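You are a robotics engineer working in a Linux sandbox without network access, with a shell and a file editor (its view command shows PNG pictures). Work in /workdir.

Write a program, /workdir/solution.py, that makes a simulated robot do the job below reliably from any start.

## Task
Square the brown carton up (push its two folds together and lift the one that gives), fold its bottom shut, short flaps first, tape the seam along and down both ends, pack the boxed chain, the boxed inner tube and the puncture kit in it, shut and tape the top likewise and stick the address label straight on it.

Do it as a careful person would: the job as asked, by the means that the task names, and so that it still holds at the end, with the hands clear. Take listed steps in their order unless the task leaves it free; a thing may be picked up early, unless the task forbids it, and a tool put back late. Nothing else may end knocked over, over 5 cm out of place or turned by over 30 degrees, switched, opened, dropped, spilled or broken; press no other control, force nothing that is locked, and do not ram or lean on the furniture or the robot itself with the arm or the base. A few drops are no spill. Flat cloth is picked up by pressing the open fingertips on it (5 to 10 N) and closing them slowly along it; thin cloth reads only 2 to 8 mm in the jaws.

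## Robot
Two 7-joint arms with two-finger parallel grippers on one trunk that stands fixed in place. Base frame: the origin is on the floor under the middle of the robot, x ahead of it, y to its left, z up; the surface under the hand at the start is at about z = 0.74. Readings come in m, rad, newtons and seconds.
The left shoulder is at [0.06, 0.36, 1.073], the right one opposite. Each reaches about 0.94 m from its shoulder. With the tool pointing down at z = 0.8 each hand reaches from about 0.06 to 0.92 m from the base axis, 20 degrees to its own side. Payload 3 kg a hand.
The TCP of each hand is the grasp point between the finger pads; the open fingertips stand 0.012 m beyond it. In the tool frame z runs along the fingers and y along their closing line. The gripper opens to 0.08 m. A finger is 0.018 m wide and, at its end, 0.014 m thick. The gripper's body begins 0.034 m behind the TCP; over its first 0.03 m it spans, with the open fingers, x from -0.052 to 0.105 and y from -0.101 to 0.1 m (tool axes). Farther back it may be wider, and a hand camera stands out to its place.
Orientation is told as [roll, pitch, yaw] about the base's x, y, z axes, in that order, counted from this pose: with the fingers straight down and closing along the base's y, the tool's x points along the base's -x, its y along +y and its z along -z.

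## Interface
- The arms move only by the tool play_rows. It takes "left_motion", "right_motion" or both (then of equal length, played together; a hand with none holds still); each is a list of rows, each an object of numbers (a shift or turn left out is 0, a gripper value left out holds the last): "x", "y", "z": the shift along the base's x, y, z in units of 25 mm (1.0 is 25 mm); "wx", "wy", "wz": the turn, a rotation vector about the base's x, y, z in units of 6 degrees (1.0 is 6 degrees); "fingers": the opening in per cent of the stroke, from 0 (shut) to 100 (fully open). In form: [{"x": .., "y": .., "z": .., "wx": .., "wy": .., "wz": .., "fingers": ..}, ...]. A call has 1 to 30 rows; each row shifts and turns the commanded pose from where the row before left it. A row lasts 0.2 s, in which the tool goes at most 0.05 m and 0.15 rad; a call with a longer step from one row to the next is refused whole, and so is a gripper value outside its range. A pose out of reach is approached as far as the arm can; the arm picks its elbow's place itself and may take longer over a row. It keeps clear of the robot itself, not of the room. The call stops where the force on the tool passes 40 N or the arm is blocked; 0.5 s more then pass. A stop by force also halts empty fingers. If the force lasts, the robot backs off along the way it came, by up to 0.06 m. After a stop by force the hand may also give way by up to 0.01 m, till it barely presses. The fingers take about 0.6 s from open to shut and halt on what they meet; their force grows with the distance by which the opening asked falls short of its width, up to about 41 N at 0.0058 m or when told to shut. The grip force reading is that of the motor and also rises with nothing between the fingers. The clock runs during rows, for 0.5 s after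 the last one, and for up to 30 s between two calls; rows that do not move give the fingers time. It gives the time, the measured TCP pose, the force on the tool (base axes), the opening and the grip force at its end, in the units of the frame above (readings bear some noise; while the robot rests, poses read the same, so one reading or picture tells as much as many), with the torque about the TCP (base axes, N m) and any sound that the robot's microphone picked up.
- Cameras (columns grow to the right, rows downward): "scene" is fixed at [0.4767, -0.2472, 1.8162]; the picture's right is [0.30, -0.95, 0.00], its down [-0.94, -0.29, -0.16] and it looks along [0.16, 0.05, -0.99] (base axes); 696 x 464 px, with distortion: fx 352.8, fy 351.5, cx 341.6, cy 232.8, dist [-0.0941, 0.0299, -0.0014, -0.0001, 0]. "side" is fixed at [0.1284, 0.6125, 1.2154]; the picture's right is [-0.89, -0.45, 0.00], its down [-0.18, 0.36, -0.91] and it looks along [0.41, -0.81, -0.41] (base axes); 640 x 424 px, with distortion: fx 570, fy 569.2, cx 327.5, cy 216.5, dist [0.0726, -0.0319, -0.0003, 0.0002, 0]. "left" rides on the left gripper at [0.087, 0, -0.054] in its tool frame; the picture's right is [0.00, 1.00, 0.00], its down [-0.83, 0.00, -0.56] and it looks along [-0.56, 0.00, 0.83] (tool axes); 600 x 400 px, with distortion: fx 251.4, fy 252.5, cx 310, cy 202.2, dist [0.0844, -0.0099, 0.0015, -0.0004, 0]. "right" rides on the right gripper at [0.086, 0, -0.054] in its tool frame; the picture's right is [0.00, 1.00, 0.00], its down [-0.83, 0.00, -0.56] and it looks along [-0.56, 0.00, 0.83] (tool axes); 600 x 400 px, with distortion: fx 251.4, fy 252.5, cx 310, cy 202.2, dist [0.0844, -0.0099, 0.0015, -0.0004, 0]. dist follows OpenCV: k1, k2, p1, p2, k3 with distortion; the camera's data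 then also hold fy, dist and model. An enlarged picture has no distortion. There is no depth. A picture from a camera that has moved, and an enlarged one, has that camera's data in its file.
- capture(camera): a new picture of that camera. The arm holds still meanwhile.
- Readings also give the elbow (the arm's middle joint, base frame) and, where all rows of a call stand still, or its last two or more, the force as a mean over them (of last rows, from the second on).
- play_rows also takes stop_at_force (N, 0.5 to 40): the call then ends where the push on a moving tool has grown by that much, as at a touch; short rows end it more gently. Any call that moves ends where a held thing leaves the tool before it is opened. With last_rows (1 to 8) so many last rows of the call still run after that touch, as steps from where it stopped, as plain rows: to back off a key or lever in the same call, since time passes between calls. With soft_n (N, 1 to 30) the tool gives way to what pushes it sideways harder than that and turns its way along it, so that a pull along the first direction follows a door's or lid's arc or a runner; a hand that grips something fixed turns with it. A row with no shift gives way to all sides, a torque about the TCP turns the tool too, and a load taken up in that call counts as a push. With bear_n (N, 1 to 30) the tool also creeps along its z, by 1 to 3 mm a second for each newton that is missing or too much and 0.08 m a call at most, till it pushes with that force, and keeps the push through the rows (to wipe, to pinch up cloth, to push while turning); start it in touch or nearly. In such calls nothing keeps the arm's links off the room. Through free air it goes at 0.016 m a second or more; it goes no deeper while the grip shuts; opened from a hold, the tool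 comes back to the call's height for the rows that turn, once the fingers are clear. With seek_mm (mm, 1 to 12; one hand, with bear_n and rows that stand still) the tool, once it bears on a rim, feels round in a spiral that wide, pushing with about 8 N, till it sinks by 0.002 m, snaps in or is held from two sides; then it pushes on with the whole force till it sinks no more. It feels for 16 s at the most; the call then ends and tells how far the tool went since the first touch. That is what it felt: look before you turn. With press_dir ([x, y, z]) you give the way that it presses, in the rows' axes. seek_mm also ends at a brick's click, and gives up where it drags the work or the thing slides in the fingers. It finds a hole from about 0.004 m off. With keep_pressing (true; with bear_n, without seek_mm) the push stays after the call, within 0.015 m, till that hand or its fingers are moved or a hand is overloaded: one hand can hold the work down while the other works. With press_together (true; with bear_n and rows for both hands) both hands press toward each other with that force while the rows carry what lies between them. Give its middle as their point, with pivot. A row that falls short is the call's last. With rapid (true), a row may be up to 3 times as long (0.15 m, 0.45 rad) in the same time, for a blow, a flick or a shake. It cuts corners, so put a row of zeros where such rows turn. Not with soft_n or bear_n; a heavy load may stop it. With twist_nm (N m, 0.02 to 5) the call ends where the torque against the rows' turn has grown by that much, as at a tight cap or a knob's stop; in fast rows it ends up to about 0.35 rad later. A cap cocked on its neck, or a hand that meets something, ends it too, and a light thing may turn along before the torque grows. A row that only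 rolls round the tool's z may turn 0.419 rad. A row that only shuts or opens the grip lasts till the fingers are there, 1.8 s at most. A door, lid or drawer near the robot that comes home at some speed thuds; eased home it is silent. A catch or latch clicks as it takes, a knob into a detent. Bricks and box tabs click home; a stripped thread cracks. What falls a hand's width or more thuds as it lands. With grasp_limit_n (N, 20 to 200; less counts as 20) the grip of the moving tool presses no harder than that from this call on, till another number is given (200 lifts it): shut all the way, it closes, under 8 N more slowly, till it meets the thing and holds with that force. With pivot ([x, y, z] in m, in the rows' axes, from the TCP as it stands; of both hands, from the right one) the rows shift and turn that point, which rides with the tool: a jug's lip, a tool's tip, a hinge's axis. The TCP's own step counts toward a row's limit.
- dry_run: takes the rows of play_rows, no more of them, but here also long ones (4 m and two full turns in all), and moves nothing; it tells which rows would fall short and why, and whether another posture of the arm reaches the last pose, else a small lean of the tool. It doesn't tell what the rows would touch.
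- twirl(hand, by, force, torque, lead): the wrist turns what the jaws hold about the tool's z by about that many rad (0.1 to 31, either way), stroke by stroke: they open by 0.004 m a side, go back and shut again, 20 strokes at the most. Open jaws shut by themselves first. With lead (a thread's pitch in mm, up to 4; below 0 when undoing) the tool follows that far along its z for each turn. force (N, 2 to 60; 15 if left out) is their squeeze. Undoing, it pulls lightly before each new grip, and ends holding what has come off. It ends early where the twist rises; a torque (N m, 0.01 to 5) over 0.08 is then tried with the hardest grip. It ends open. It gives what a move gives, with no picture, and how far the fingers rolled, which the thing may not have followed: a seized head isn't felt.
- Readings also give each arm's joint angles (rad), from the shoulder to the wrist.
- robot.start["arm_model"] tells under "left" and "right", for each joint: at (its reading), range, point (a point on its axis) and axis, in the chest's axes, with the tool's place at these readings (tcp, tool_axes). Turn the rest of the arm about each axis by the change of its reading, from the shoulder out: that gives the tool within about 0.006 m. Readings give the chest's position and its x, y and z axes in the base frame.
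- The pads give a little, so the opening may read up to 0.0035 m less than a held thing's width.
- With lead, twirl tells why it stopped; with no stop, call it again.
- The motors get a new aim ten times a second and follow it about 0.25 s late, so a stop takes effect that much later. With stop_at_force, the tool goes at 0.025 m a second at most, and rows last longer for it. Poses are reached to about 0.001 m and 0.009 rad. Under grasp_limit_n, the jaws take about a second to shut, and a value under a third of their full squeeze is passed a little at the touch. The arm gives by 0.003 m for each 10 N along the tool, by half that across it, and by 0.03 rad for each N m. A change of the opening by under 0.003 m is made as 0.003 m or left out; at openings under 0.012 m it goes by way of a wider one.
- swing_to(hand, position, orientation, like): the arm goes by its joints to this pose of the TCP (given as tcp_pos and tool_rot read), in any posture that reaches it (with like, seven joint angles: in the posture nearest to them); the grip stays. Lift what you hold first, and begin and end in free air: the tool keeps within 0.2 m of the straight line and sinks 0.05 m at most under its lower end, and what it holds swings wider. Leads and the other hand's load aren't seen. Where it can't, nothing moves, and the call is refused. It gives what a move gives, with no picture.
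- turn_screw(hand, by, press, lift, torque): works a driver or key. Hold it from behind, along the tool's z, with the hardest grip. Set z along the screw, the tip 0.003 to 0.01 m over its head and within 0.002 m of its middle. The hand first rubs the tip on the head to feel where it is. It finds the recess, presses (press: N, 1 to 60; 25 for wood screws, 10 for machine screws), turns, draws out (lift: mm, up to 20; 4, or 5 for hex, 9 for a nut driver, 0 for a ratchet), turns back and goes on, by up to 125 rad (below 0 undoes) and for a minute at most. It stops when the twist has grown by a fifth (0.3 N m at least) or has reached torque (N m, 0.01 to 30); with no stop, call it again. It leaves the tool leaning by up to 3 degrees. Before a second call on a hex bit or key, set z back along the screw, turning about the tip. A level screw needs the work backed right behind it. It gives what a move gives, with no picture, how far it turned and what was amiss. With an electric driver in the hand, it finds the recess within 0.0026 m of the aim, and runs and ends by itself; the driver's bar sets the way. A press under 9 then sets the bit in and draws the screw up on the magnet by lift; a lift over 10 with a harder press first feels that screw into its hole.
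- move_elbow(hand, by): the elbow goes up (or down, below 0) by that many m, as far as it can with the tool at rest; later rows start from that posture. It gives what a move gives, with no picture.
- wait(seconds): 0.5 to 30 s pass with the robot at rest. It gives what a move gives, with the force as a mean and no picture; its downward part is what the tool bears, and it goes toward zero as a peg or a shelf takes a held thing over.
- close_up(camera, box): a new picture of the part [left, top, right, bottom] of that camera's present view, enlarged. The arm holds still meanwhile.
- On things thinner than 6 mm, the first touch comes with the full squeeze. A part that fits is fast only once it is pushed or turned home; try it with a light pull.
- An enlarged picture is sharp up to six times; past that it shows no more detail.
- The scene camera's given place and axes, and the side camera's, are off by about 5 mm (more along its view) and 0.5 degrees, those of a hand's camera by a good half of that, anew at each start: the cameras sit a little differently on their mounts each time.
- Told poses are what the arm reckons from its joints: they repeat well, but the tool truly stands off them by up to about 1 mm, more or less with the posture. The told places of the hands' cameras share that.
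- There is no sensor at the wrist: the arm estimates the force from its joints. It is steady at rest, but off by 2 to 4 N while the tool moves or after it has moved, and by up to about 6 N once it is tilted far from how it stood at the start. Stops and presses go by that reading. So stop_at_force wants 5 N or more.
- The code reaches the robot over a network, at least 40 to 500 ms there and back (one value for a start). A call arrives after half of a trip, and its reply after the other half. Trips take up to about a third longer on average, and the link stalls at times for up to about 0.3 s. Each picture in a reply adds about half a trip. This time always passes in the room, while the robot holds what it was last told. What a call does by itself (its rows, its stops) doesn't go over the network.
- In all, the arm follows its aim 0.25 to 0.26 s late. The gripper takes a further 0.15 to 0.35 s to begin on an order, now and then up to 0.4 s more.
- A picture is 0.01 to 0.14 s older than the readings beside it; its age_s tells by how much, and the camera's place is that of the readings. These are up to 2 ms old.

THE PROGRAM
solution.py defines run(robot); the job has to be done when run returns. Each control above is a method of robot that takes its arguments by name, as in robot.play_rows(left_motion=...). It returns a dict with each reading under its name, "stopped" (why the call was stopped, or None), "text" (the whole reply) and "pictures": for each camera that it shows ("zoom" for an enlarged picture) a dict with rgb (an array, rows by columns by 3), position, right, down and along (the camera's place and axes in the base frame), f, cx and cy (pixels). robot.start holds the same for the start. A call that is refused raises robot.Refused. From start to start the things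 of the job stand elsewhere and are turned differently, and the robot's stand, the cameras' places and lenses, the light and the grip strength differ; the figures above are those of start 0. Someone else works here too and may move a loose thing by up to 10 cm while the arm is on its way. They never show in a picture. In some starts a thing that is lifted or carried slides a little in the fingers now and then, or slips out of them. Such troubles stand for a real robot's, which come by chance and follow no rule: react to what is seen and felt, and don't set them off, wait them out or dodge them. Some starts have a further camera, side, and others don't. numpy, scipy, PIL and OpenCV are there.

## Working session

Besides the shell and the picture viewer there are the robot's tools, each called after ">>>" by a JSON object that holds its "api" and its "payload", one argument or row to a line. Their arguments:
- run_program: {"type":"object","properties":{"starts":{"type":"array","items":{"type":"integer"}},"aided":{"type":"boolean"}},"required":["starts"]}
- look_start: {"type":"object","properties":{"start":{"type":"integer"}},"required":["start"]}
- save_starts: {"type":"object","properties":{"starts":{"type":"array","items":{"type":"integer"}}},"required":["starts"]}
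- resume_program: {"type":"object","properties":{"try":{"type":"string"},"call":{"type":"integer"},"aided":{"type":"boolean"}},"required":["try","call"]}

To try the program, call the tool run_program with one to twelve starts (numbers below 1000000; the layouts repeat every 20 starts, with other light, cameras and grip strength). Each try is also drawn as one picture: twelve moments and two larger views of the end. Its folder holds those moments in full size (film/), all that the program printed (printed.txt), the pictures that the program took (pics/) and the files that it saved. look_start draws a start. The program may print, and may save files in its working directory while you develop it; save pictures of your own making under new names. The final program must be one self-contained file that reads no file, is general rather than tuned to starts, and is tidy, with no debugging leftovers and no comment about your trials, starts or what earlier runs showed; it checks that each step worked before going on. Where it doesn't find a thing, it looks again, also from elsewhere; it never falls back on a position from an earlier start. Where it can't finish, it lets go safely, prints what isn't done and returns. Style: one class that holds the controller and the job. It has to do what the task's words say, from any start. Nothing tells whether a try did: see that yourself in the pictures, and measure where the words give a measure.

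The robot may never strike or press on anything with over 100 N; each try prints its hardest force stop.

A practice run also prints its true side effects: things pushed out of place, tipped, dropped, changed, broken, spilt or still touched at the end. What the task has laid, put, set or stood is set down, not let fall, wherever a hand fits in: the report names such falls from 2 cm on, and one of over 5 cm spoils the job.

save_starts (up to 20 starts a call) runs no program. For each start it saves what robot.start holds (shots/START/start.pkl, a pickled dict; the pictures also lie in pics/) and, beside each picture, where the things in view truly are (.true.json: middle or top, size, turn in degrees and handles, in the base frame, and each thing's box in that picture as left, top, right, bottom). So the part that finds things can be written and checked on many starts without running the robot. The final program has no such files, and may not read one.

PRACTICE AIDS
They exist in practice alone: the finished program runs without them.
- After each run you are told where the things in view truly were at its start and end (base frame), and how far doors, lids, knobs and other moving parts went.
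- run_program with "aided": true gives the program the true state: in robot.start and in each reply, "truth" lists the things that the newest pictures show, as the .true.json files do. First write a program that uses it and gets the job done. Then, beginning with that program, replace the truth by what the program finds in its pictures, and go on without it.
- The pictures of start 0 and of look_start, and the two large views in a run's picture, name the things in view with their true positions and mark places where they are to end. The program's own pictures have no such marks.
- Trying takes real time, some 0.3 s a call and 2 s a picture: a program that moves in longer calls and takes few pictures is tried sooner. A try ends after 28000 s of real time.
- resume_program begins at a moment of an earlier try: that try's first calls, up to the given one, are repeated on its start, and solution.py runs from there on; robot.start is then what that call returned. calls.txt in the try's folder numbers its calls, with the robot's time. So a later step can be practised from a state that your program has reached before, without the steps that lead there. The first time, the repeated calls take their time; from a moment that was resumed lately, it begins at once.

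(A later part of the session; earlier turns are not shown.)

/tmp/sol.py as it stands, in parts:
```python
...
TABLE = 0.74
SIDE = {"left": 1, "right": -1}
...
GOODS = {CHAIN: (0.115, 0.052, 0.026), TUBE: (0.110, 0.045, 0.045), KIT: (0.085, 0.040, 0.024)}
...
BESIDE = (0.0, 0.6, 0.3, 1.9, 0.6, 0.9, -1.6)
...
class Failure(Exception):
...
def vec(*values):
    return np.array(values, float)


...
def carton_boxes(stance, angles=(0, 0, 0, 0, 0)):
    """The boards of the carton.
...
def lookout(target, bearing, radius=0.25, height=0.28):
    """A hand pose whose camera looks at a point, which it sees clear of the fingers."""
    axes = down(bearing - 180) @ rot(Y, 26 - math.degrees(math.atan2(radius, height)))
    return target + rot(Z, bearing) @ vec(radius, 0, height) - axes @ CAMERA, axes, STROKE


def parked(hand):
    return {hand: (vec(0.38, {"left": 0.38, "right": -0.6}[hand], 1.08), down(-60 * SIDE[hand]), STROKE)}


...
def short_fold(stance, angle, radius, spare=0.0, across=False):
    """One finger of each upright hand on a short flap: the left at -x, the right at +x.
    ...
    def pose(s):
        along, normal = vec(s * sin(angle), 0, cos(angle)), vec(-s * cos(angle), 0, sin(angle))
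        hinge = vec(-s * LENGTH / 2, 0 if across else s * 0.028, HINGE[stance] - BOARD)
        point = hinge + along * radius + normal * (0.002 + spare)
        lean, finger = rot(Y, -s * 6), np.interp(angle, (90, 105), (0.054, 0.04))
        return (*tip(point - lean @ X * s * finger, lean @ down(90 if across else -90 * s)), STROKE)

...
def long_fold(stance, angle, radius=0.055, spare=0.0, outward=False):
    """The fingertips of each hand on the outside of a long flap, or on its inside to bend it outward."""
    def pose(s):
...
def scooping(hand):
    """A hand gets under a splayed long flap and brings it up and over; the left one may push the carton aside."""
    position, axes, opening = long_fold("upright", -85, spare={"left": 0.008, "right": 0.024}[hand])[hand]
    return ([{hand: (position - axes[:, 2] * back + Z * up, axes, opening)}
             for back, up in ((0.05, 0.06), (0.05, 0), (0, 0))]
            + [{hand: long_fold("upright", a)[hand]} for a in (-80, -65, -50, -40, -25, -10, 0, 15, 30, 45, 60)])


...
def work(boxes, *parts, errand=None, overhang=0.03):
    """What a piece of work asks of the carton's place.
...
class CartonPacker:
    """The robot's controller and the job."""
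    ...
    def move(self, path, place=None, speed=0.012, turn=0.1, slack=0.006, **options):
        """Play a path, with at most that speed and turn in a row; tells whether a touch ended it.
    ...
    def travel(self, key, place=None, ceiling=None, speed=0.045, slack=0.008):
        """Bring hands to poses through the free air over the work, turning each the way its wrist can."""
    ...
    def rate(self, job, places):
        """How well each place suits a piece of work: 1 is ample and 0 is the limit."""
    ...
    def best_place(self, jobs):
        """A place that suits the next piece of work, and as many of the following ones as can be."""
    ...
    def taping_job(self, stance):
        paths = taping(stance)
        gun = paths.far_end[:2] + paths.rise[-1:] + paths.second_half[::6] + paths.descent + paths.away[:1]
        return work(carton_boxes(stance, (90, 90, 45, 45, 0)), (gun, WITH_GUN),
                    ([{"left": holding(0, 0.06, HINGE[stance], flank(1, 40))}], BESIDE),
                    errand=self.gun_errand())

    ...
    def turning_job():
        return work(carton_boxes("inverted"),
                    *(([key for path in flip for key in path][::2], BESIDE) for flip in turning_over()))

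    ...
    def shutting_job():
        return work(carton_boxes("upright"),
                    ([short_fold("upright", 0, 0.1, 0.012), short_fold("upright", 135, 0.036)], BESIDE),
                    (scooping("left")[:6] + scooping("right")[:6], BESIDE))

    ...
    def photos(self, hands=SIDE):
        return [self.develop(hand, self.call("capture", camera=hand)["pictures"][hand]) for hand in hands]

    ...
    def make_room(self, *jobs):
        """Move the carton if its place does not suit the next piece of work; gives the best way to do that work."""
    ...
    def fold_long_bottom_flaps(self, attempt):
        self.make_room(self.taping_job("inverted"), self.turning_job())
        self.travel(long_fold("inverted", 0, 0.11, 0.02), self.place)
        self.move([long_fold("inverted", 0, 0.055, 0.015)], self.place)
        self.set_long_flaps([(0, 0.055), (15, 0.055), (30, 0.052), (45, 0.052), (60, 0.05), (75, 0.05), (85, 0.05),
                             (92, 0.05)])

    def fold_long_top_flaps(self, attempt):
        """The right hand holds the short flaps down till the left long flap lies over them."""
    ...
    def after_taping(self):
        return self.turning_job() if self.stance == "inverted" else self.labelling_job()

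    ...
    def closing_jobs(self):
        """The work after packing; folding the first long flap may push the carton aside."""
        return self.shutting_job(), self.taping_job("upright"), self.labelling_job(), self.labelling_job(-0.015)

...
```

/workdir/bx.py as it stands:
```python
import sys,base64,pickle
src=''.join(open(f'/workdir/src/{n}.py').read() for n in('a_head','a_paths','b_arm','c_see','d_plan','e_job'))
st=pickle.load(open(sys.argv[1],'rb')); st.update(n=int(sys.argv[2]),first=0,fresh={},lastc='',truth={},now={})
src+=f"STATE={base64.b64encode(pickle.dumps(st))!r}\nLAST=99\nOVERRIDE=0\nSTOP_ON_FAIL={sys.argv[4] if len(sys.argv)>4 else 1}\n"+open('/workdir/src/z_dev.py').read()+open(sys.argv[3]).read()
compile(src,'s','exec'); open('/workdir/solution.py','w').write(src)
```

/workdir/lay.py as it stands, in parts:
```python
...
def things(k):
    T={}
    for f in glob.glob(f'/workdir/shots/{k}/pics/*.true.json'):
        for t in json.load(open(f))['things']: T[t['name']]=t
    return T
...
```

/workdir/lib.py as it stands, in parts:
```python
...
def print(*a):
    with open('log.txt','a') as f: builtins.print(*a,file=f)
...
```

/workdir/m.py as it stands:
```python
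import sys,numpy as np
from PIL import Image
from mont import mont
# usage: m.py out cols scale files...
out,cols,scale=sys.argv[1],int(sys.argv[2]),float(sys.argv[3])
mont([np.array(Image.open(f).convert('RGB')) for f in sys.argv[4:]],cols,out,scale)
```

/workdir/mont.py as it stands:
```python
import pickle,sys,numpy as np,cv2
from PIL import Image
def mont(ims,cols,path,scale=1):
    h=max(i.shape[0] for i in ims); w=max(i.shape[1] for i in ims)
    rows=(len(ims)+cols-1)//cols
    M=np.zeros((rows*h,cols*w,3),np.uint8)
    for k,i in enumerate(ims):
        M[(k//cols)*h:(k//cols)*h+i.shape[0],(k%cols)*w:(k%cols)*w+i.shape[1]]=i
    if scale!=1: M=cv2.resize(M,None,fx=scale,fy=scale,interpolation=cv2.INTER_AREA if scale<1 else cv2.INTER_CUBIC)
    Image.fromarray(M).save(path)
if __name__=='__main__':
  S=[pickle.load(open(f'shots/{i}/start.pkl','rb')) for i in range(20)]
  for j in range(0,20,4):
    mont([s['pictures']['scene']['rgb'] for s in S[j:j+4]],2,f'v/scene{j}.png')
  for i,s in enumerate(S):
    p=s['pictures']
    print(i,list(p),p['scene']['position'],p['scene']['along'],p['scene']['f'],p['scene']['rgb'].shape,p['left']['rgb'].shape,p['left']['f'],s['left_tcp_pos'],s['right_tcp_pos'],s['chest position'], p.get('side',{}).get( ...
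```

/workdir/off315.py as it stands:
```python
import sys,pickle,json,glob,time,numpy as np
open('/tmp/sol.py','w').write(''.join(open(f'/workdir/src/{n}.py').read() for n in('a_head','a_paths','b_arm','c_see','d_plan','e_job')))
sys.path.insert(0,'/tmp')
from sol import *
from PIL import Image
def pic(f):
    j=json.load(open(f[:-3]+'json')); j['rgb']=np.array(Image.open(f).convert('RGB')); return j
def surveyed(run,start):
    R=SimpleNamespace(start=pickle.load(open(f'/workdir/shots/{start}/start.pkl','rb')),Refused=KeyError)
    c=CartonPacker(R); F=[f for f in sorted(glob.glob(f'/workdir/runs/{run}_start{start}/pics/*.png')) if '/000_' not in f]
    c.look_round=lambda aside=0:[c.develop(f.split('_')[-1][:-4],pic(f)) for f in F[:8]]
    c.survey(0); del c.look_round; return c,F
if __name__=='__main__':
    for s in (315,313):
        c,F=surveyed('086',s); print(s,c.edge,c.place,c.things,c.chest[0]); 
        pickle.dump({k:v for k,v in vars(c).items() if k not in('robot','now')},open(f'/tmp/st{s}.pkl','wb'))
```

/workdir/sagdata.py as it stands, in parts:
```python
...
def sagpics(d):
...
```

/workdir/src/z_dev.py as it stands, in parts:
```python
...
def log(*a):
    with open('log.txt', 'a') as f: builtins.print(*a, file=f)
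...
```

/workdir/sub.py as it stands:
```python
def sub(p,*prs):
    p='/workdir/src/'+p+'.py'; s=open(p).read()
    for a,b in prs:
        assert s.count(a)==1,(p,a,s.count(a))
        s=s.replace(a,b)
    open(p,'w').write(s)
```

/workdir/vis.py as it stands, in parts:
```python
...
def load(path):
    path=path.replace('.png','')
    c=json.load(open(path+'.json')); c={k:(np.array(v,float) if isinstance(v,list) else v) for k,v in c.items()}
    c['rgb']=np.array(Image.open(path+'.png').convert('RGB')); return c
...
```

View /workdir/v/a.png

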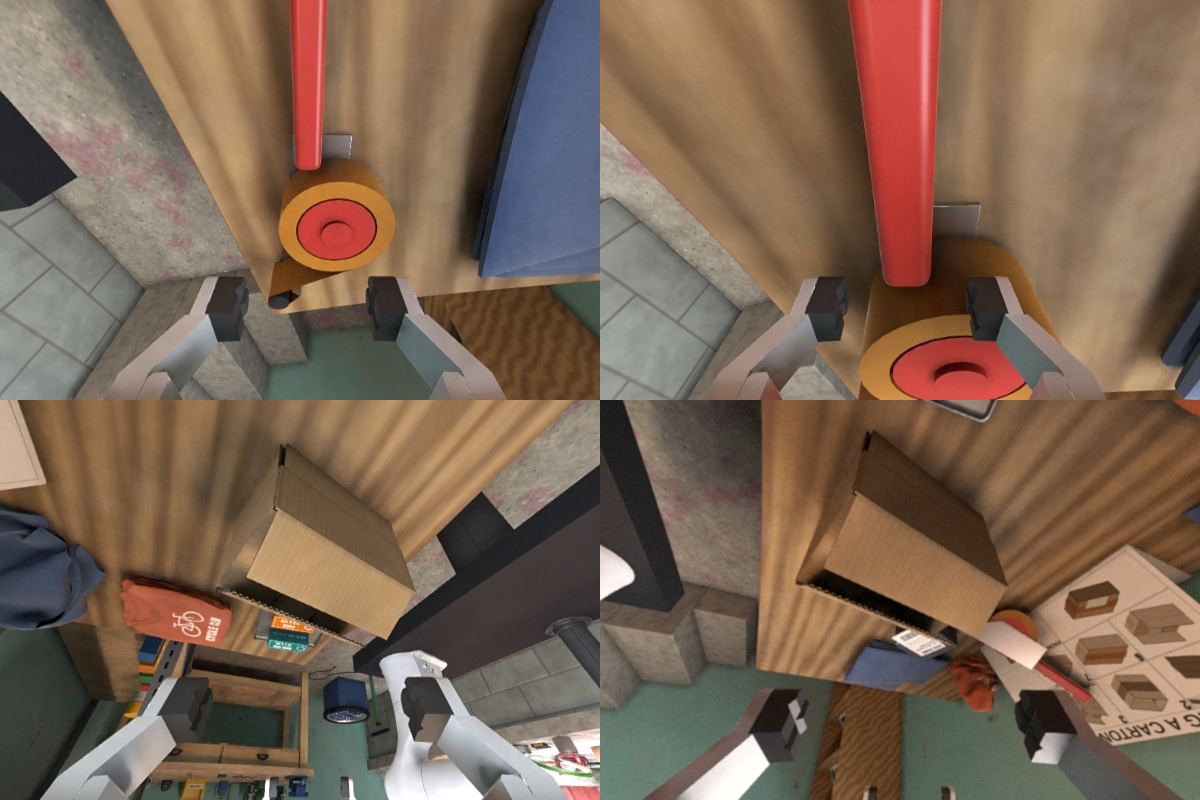

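```bash
cd /workdir; cat > p1.py <<'E'
from sub import sub
sub('d_plan',('''    def shutting_job():
        return work(carton_boxes("upright"),
                    ([short_fold("upright", 0, 0.1, 0.012), short_fold("upright", 135, 0.036)], BESIDE),
                    (scooping("left")[:6] + scooping("right")[:6], BESIDE))
''','''    def shutting_job():
        pressing = [moved(long_fold("upright", 93, 0.05), Y * aside) for aside in (0, -0.02)]
        return work(carton_boxes("upright"),
                    ([short_fold("upright", 0, 0.1, 0.012), short_fold("upright", 135, 0.036)], BESIDE),
                    (scooping("left")[:6] + scooping("right")[:6], BESIDE), (pressing, BESIDE))
'''),
('''                            ([{hand: (p + Y * aside, *rest) for hand, (p, *rest) in key.items()}
                              for path in standing_up(swing) for key in path][::2], BESIDE), overhang=0.06)
''','''                            ([moved(key, Y * aside) for path in standing_up(swing) for key in path][::2], BESIDE),
                            overhang=0.06)
'''))
sub('a_paths',('''def raised(key, height):
    return {hand: (position + Z * height, *rest) for hand, (position, *rest) in key.items()}
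''','''def moved(key, shift):
    return {hand: (position + shift, *rest) for hand, (position, *rest) in key.items()}


def raised(key, height):
    return moved(key, Z * height)
'''))
sub('e_job',('''    def fold_long_bottom_flaps(self, attempt):
        self.make_room(self.taping_job("inverted"), self.turning_job())
        self.travel(long_fold("inverted", 0, 0.11, 0.02), self.place)
        self.move([long_fold("inverted", 0, 0.055, 0.015)], self.place)
''','''    def fold_long_flaps(self, attempt):
        """Fold long flaps that stand upright."""
        self.make_room(self.taping_job(self.stance), self.after_taping())
        self.travel(long_fold(self.stance, 0, 0.11, 0.02), self.place)
        self.move([long_fold(self.stance, 0, 0.055, 0.015)], self.place)
'''),
('''    def fold_long_top_flaps(self, attempt):''','''    def fold_splayed_flaps(self, attempt):'''),
('''        left, right = scooping("left"), scooping("right")
''','''        if min(self.angles[2:4]) > -8:
            return self.fold_long_flaps(attempt)
        left, right = scooping("left"), scooping("right")
'''),
('self.fold_long_bottom_flaps)','self.fold_long_flaps)'),('self.fold_long_top_flaps)','self.fold_splayed_flaps)'))
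E
python3 p1.py; cat > o4.py <<'E'
from off315 import *
import glob
def test(st,place,tag):
    c=CartonPacker.__new__(CartonPacker); vars(c).update(st)
    for n in GOODS: c.things.pop(n,None)
    c.stance='upright'; place=c.place if place is None else place
    jobs=c.closing_jobs(); r=np.round([c.rate(j,place[None])[0] for j in jobs],2); print(tag,np.round(place,3),r,end=' ')
    if r[0]<=0.15:
        g=c.best_place(jobs); print('->',np.round(g,3),np.round([c.rate(j,g[None])[0] for j in jobs],2),end='')
    print(flush=True)
test(pickle.load(open('/tmp/st315.pkl','rb')),vec(0.655,-0.245,-19),'415')
seen=set()
for f in sorted(glob.glob('/workdir/runs/*/state_13.pkl'))[::-1]:
    s=int(f.split('start')[1].split('/')[0])%20
    if s in seen: continue
    seen.add(s)
    try: test(pickle.load(open(f,'rb')),None,f[14:27])
    except Exception as e: print(f,e)
E
nohup python3 o4.py > /tmp/o4.txt 2>&1 &
cat > x3.py <<'E'

def experiment(d):
    d.aim={h:d.pose(h) for h in SIDE}; d.stepno=5; d.load={}
    t=vec(0.85,-0.08,TABLE+0.08); V=[]
    for bl,br in ((150,-150),(110,-110),(180,-90)):
        d.travel({'left':lookout(t,bl,0.2,0.26),'right':lookout(t,br,0.2,0.26)} if bl<170 else parked('left')|{'right':lookout(t,180,0.2,0.26)},slack=0.1)
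        V+=d.photos()
        log(d.fresh.get('red tape gun'))
    pickle.dump([SimpleNamespace(**{k: ({} if k == 'edges' else x) for k, x in vars(v).items()}) for v in V],open('views.pkl','wb'))
E
python3 bx.py /tmp/st418.pkl 122 x3.py
```

```text
(no output)
```

>>> {"api": "resume_program", "payload": {
  "try": "094_start418",
  "call": 122,
  "aided": true
}}

```text
start 418: the program ran to its end; ended at 307 s after 1 calls; force stops 1, the hardest at 60 N; side effects: none; picture: runs/100_start418/film.png
truly, at the start (base frame, m): brown carton middle [0.52, -0.026, 0.742], turned -85.0 degrees; boxed chain middle [0.491, 0.268, 0.757], turned 9.0 degrees; brown carton inside top [0.48, -0.029, 0.818], turned -85.0 degrees; boxed inner tube middle [0.479, 0.347, 0.766], turned 9.0 degrees; puncture kit middle [0.503, 0.189, 0.756], turned 9.0 degrees; address label middle [0.715, -0.259, 0.815], turned -114.0 degrees; brown carton back top flap middle [0.616, -0.168, 0.751], turned to 0.0 degrees (shut 90.0, open 0.0); brown carton back wall middle [0.533, -0.175, 0.751], turned to 178.0 degrees (shut 90.0, open 0.0); brown carton right top flap middle [0.615, -0.203, 0.744], turned to -0.0 degrees (shut 90.0, open 0.0); brown carton right wall middle [0.536, -0.21, 0.744], turned to 2.0 degrees (shut 90.0, open 0.0); order tray middle [0.491, 0.268, 0.747], turned -81.0 degrees; brown carton back bottom flap middle [0.449, -0.182, 0.751], turned to 0.0 degrees (shut 90.0, open 0.0); brown carton front top flap middle [0.603, -0.019, 0.742], turned to 0.0 degrees (shut 90.0, open 0.0); brown carton right bottom flap middle [0.456, -0.217, 0.744], turned to -0.0 degrees (shut 90.0, open 0.0); brown carton left top flap middle [0.596,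 0.016, 0.748], turned to 0.0 degrees (shut 90.0, open 0.0); brown carton left wall middle [0.517, 0.009, 0.748], turned to 2.0 degrees (shut 90.0, open 0.0)
truly, at the end (base frame, m): brown carton middle [0.58, 0.065, 0.861], turned 170.0 degrees; boxed chain middle [0.491, 0.268, 0.757], turned 9.0 degrees; brown carton inside top [0.566, -0.01, 0.901], turned 170.0 degrees; boxed inner tube middle [0.479, 0.347, 0.766], turned 9.0 degrees; puncture kit middle [0.503, 0.189, 0.756], turned 9.0 degrees; address label middle [0.715, -0.259, 0.815], turned -114.0 degrees; brown carton left bottom flap middle [0.636, -0.022, 0.903], turned to 89.8 degrees (shut 90.0, open 0.0); brown carton left wall middle [0.673, -0.03, 0.861], turned to 87.4 degrees (shut 90.0, open 0.0); brown carton front bottom flap middle [0.575, 0.035, 0.93], turned to 53.2 degrees (shut 90.0, open 0.0); brown carton back bottom flap middle [0.552, -0.055, 0.93], turned to 53.1 degrees (shut 90.0, open 0.0); brown carton left top flap middle [0.673, -0.03, 0.782], turned to 0.0 degrees (shut 90.0, open 0.0); brown carton back wall middle [0.546, -0.085, 0.861], turned to 92.6 degrees (shut 90.0, open 0.0); label feeder middle [0.739, -0.27, 0.777], turned -114.0 degrees; brown carton right bottom flap middle [0.49, 0.002, 0.903], turned to 90.5 degrees (shut 90.0, open 0.0); brown carton front top flap middle [0.58, 0.065, 0.778], turned to 0.3 degrees (shut 90.0, open 0.0); carton leaflet middle [1.018, -0.105, 0.873], turned -87.0 degrees
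truly, parts that move: brown carton back top flap turns from 90 (shut) to 0 (open) degrees: 0 at the start, 0 to 1.3 on the way, 1.1 at the end; brown carton back wall turns from 90 (shut) to 0 (open) degrees: 178 at the start, 92.6 to 178 on the way, 92.6 at the end; brown carton right top flap turns from 90 (shut) to 0 (open) degrees: -0 at the start, -0 to -0 on the way, 0 at the end; brown carton right wall turns from 90 (shut) to 0 (open) degrees: 2 at the start, 2 to 87.4 on the way, 87.4 at the end; brown carton back bottom flap turns from 90 (shut) to 0 (open) degrees: 0 at the start, 0 to 90.1 on the way, 53.1 at the end; brown carton front top flap turns from 90 (shut) to 0 (open) degrees: 0 at the start, 0 to 0.6 on the way, 0.3 at the end; brown carton right bottom flap turns from 90 (shut) to 0 (open) degrees: -0 at the start, -0 to 90.6 on the way, 90.5 at the end; brown carton left top flap turns from 90 (shut) to 0 (open) degrees: 0 at the start, 0 to 0 on the way, 0 at the end
```

```bash
cd /workdir; cat /tmp/o4.txt; cat runs/100_start418/log.txt | cut -c1-600; python3 m.py v/a.png 3 0.75 $(ls runs/100_start418/pics/*.png | tail -6)
```

```text
415 [  0.655  -0.245 -19.   ] [-0.87  0.66  0.66  0.09] -> [ 0.62  -0.134 -9.   ] [0.75 0.86 1.   1.  ]
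083_start302/ [  0.63   -0.157 -16.399] [0.97 0.85 1.   0.97] 
083_start300/ [  0.631  -0.216 -20.814] [1.   0.62 1.   0.57] 
081_start218/ [  0.652  -0.049 -25.363] [0.64 0.78 1.   0.69] 
081_start216/ [  0.648  -0.141 -26.114] [0.28 0.28 0.28 0.91] 
081_start214/ [  0.505  -0.147 -15.291] [ 0.99 -4.95 -0.05 -0.79] 
081_start213/ [  0.659  -0.216 -24.522] [0.66 1.   1.   1.  ] 
081_start212/ [  0.61   -0.152 -26.106] [0.68 0.68 0.68 0.13] 
081_start210/ [  0.62   -0.147 -25.163] [1.   0.96 1.   1.  ] 
081_start207/ [  0.625  -0.247 -19.   ] [0.65 0.48 0.73 0.02] 
081_start206/ [  0.612  -0.193 -15.598] [ 0.85  0.46 -0.24 -0.98] 
081_start201/ [  0.631  -0.15  -15.378] [0.98 0.89 1.   1.  ] 
081_start105/ [  0.61   -0.151 -26.13 ] [1.   0.84 1.   1.  ] 
072_start39/s [  0.631  -0.093 -10.371] [0.98 1.   1.   1.  ] 
070_start37/s [  0.621  -0.107 -15.105] [1. 1. 1. 1.] 
070_start35/s [  0.673  -0.218 -24.553] [-2.51  0.35  1.    1.  ] -> [ 0.62 -0.12 -9.  ] [0.81 0.81 0.81 1.  ]
070_start31/s [  0.625  -0.102 -11.425] [1. 1. 1. 1.] 
070_start29/s [  0.606  -0.121 -25.197] [0.77 1.   1.   0.57] 
070_start28/s [  0.629  -0.038 -20.814] [0.22 1.   1.   0.87] 
070_start24/s [  0.661  -0.148 -19.277] [0.19 1.   1.   0.66] 
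070_start23/s [  0.602  -0.133 -10.663] [0.95 0.6  1.   1.  ] 
   stop call 123 travel: stopped in row 20 (left hand): the force on the tool passed its limit at 60 N (the readings are from after the stop) (hand on the 
Traceback (most recent call last):
  File "solution.py", line 1927, in run
    try: experiment(d) if 'experiment' in globals() else d.run()
         ~~~~~~~~~~^^^
  File "solution.py", line 1936, in experiment
    d.travel({'left':lookout(t,bl,0.2,0.26),'right':lookout(t,br,0.2,0.26)} if bl<170 else parked('left')|{'right':lookout(t,180,0.2,0.26)},slack=0.1)
    ~~~~~~~~^^^^^^^^^^^^^^^^^^^^^^^^^^^^^^^^^^^^^^^^^^^^^^^^^^^^^^^^^^^^^^^^^^^^^^^^^^^^^^^^^^^^^^^^^^^^^^^^^^^^^^^^^^^^^^^^^^^^^^^^^^^^^^^^^^^^^^^^^^
  File "solution.py", line 690, in travel
    self.move(path, speed=speed, turn=0.14, slack=0.1)
    ~~~~~~~~~^^^^^^^^^^^^^^^^^^^^^^^^^^^^^^^^^^^^^^^^^
  File "solution.py", line 626, in move
    raise Failure(reply["stopped"])
<run_path>.Failure: stopped in row 20 (left hand): the force on the tool passed its limit at 60 N (the readings are from after the stop) (hand on the other arm); the commanded pose is now the measured one

END call 123 t307 real 9ls: cannot access 'runs/100_start418/pics/*.png': No such file or directory
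Traceback (most recent call last):
  File "/workdir/m.py", line 6, in <module>
    mont([np.array(Image.open(f).convert('RGB')) for f in sys.argv[4:]],cols,out,scale)
    ~~~~^^^^^^^^^^^^^^^^^^^^^^^^^^^^^^^^^^^^^^^^^^^^^^^^^^^^^^^^^^^^^^^^^^^^^^^^^^^^^^^
  File "/workdir/mont.py", line 4, in mont
    h=max(i.shape[0] for i in ims); w=max(i.shape[1] for i in ims)
ValueError: max() iterable argument is empty
```

View /workdir/v/a.png

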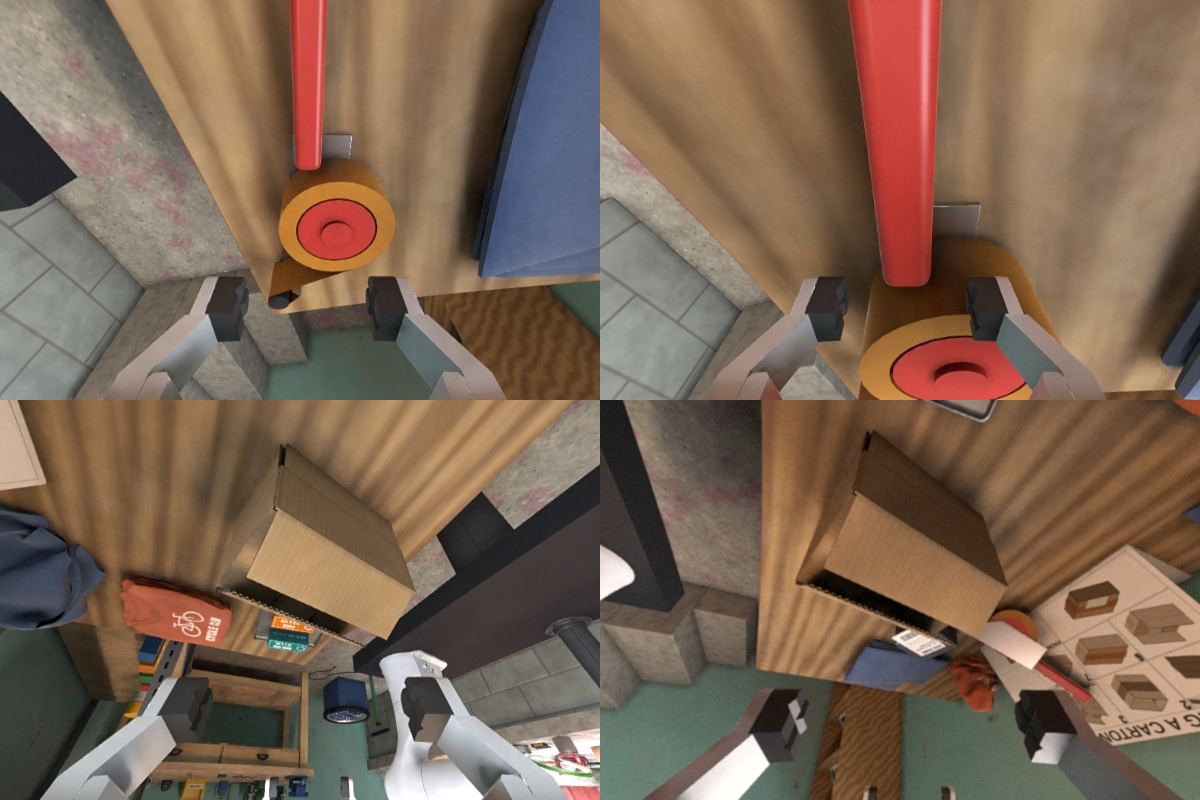

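```bash
cd /workdir; cat > o5.py <<'E'
from off315 import *
import glob
out=[]
for d in sorted(glob.glob('runs/0[89][246]_start[34]*')):
    for f in sorted(glob.glob(d+'/pics/*_right.json')):
        j=json.load(open(f))
        if abs(j['down'][2])>0.6 and j['along'][2]<0 and j['along'][1]>0.55 and j['down'][2]<0 and j['right'][0]>0.8 and abs(j['right'][2])<0.12 and abs(j['along'][2]+0.56)<0.25 and j['position'][0]>0.6 and j['position'][2]>1.05 and j['position'][0]<0.87: out.append(f[:-4]+'png')
print(len(out)); pickle.dump(out,open('/tmp/sagpics.pkl','wb'))
print([f[9:] for f in out if '414' in f or '410' in f])
E
python3 o5.py; python3 - <<'E'
import pickle,os
F=pickle.load(open('/tmp/sagpics.pkl','rb'))
os.system('cd /workdir; python3 m.py v/a.png 4 0.55 '+' '.join([f for f in F if 'start414' in f or 'start410' in f or 'start303' in f][:12]))
E
```

```text
115
['start410/pics/150_right.png', 'start410/pics/156_right.png', 'start410/pics/350_right.png', 'start410/pics/355_right.png', 'start414/pics/145_right.png', 'start414/pics/150_right.png', 'start414/pics/375_right.png', 'start414/pics/381_right.png']
```

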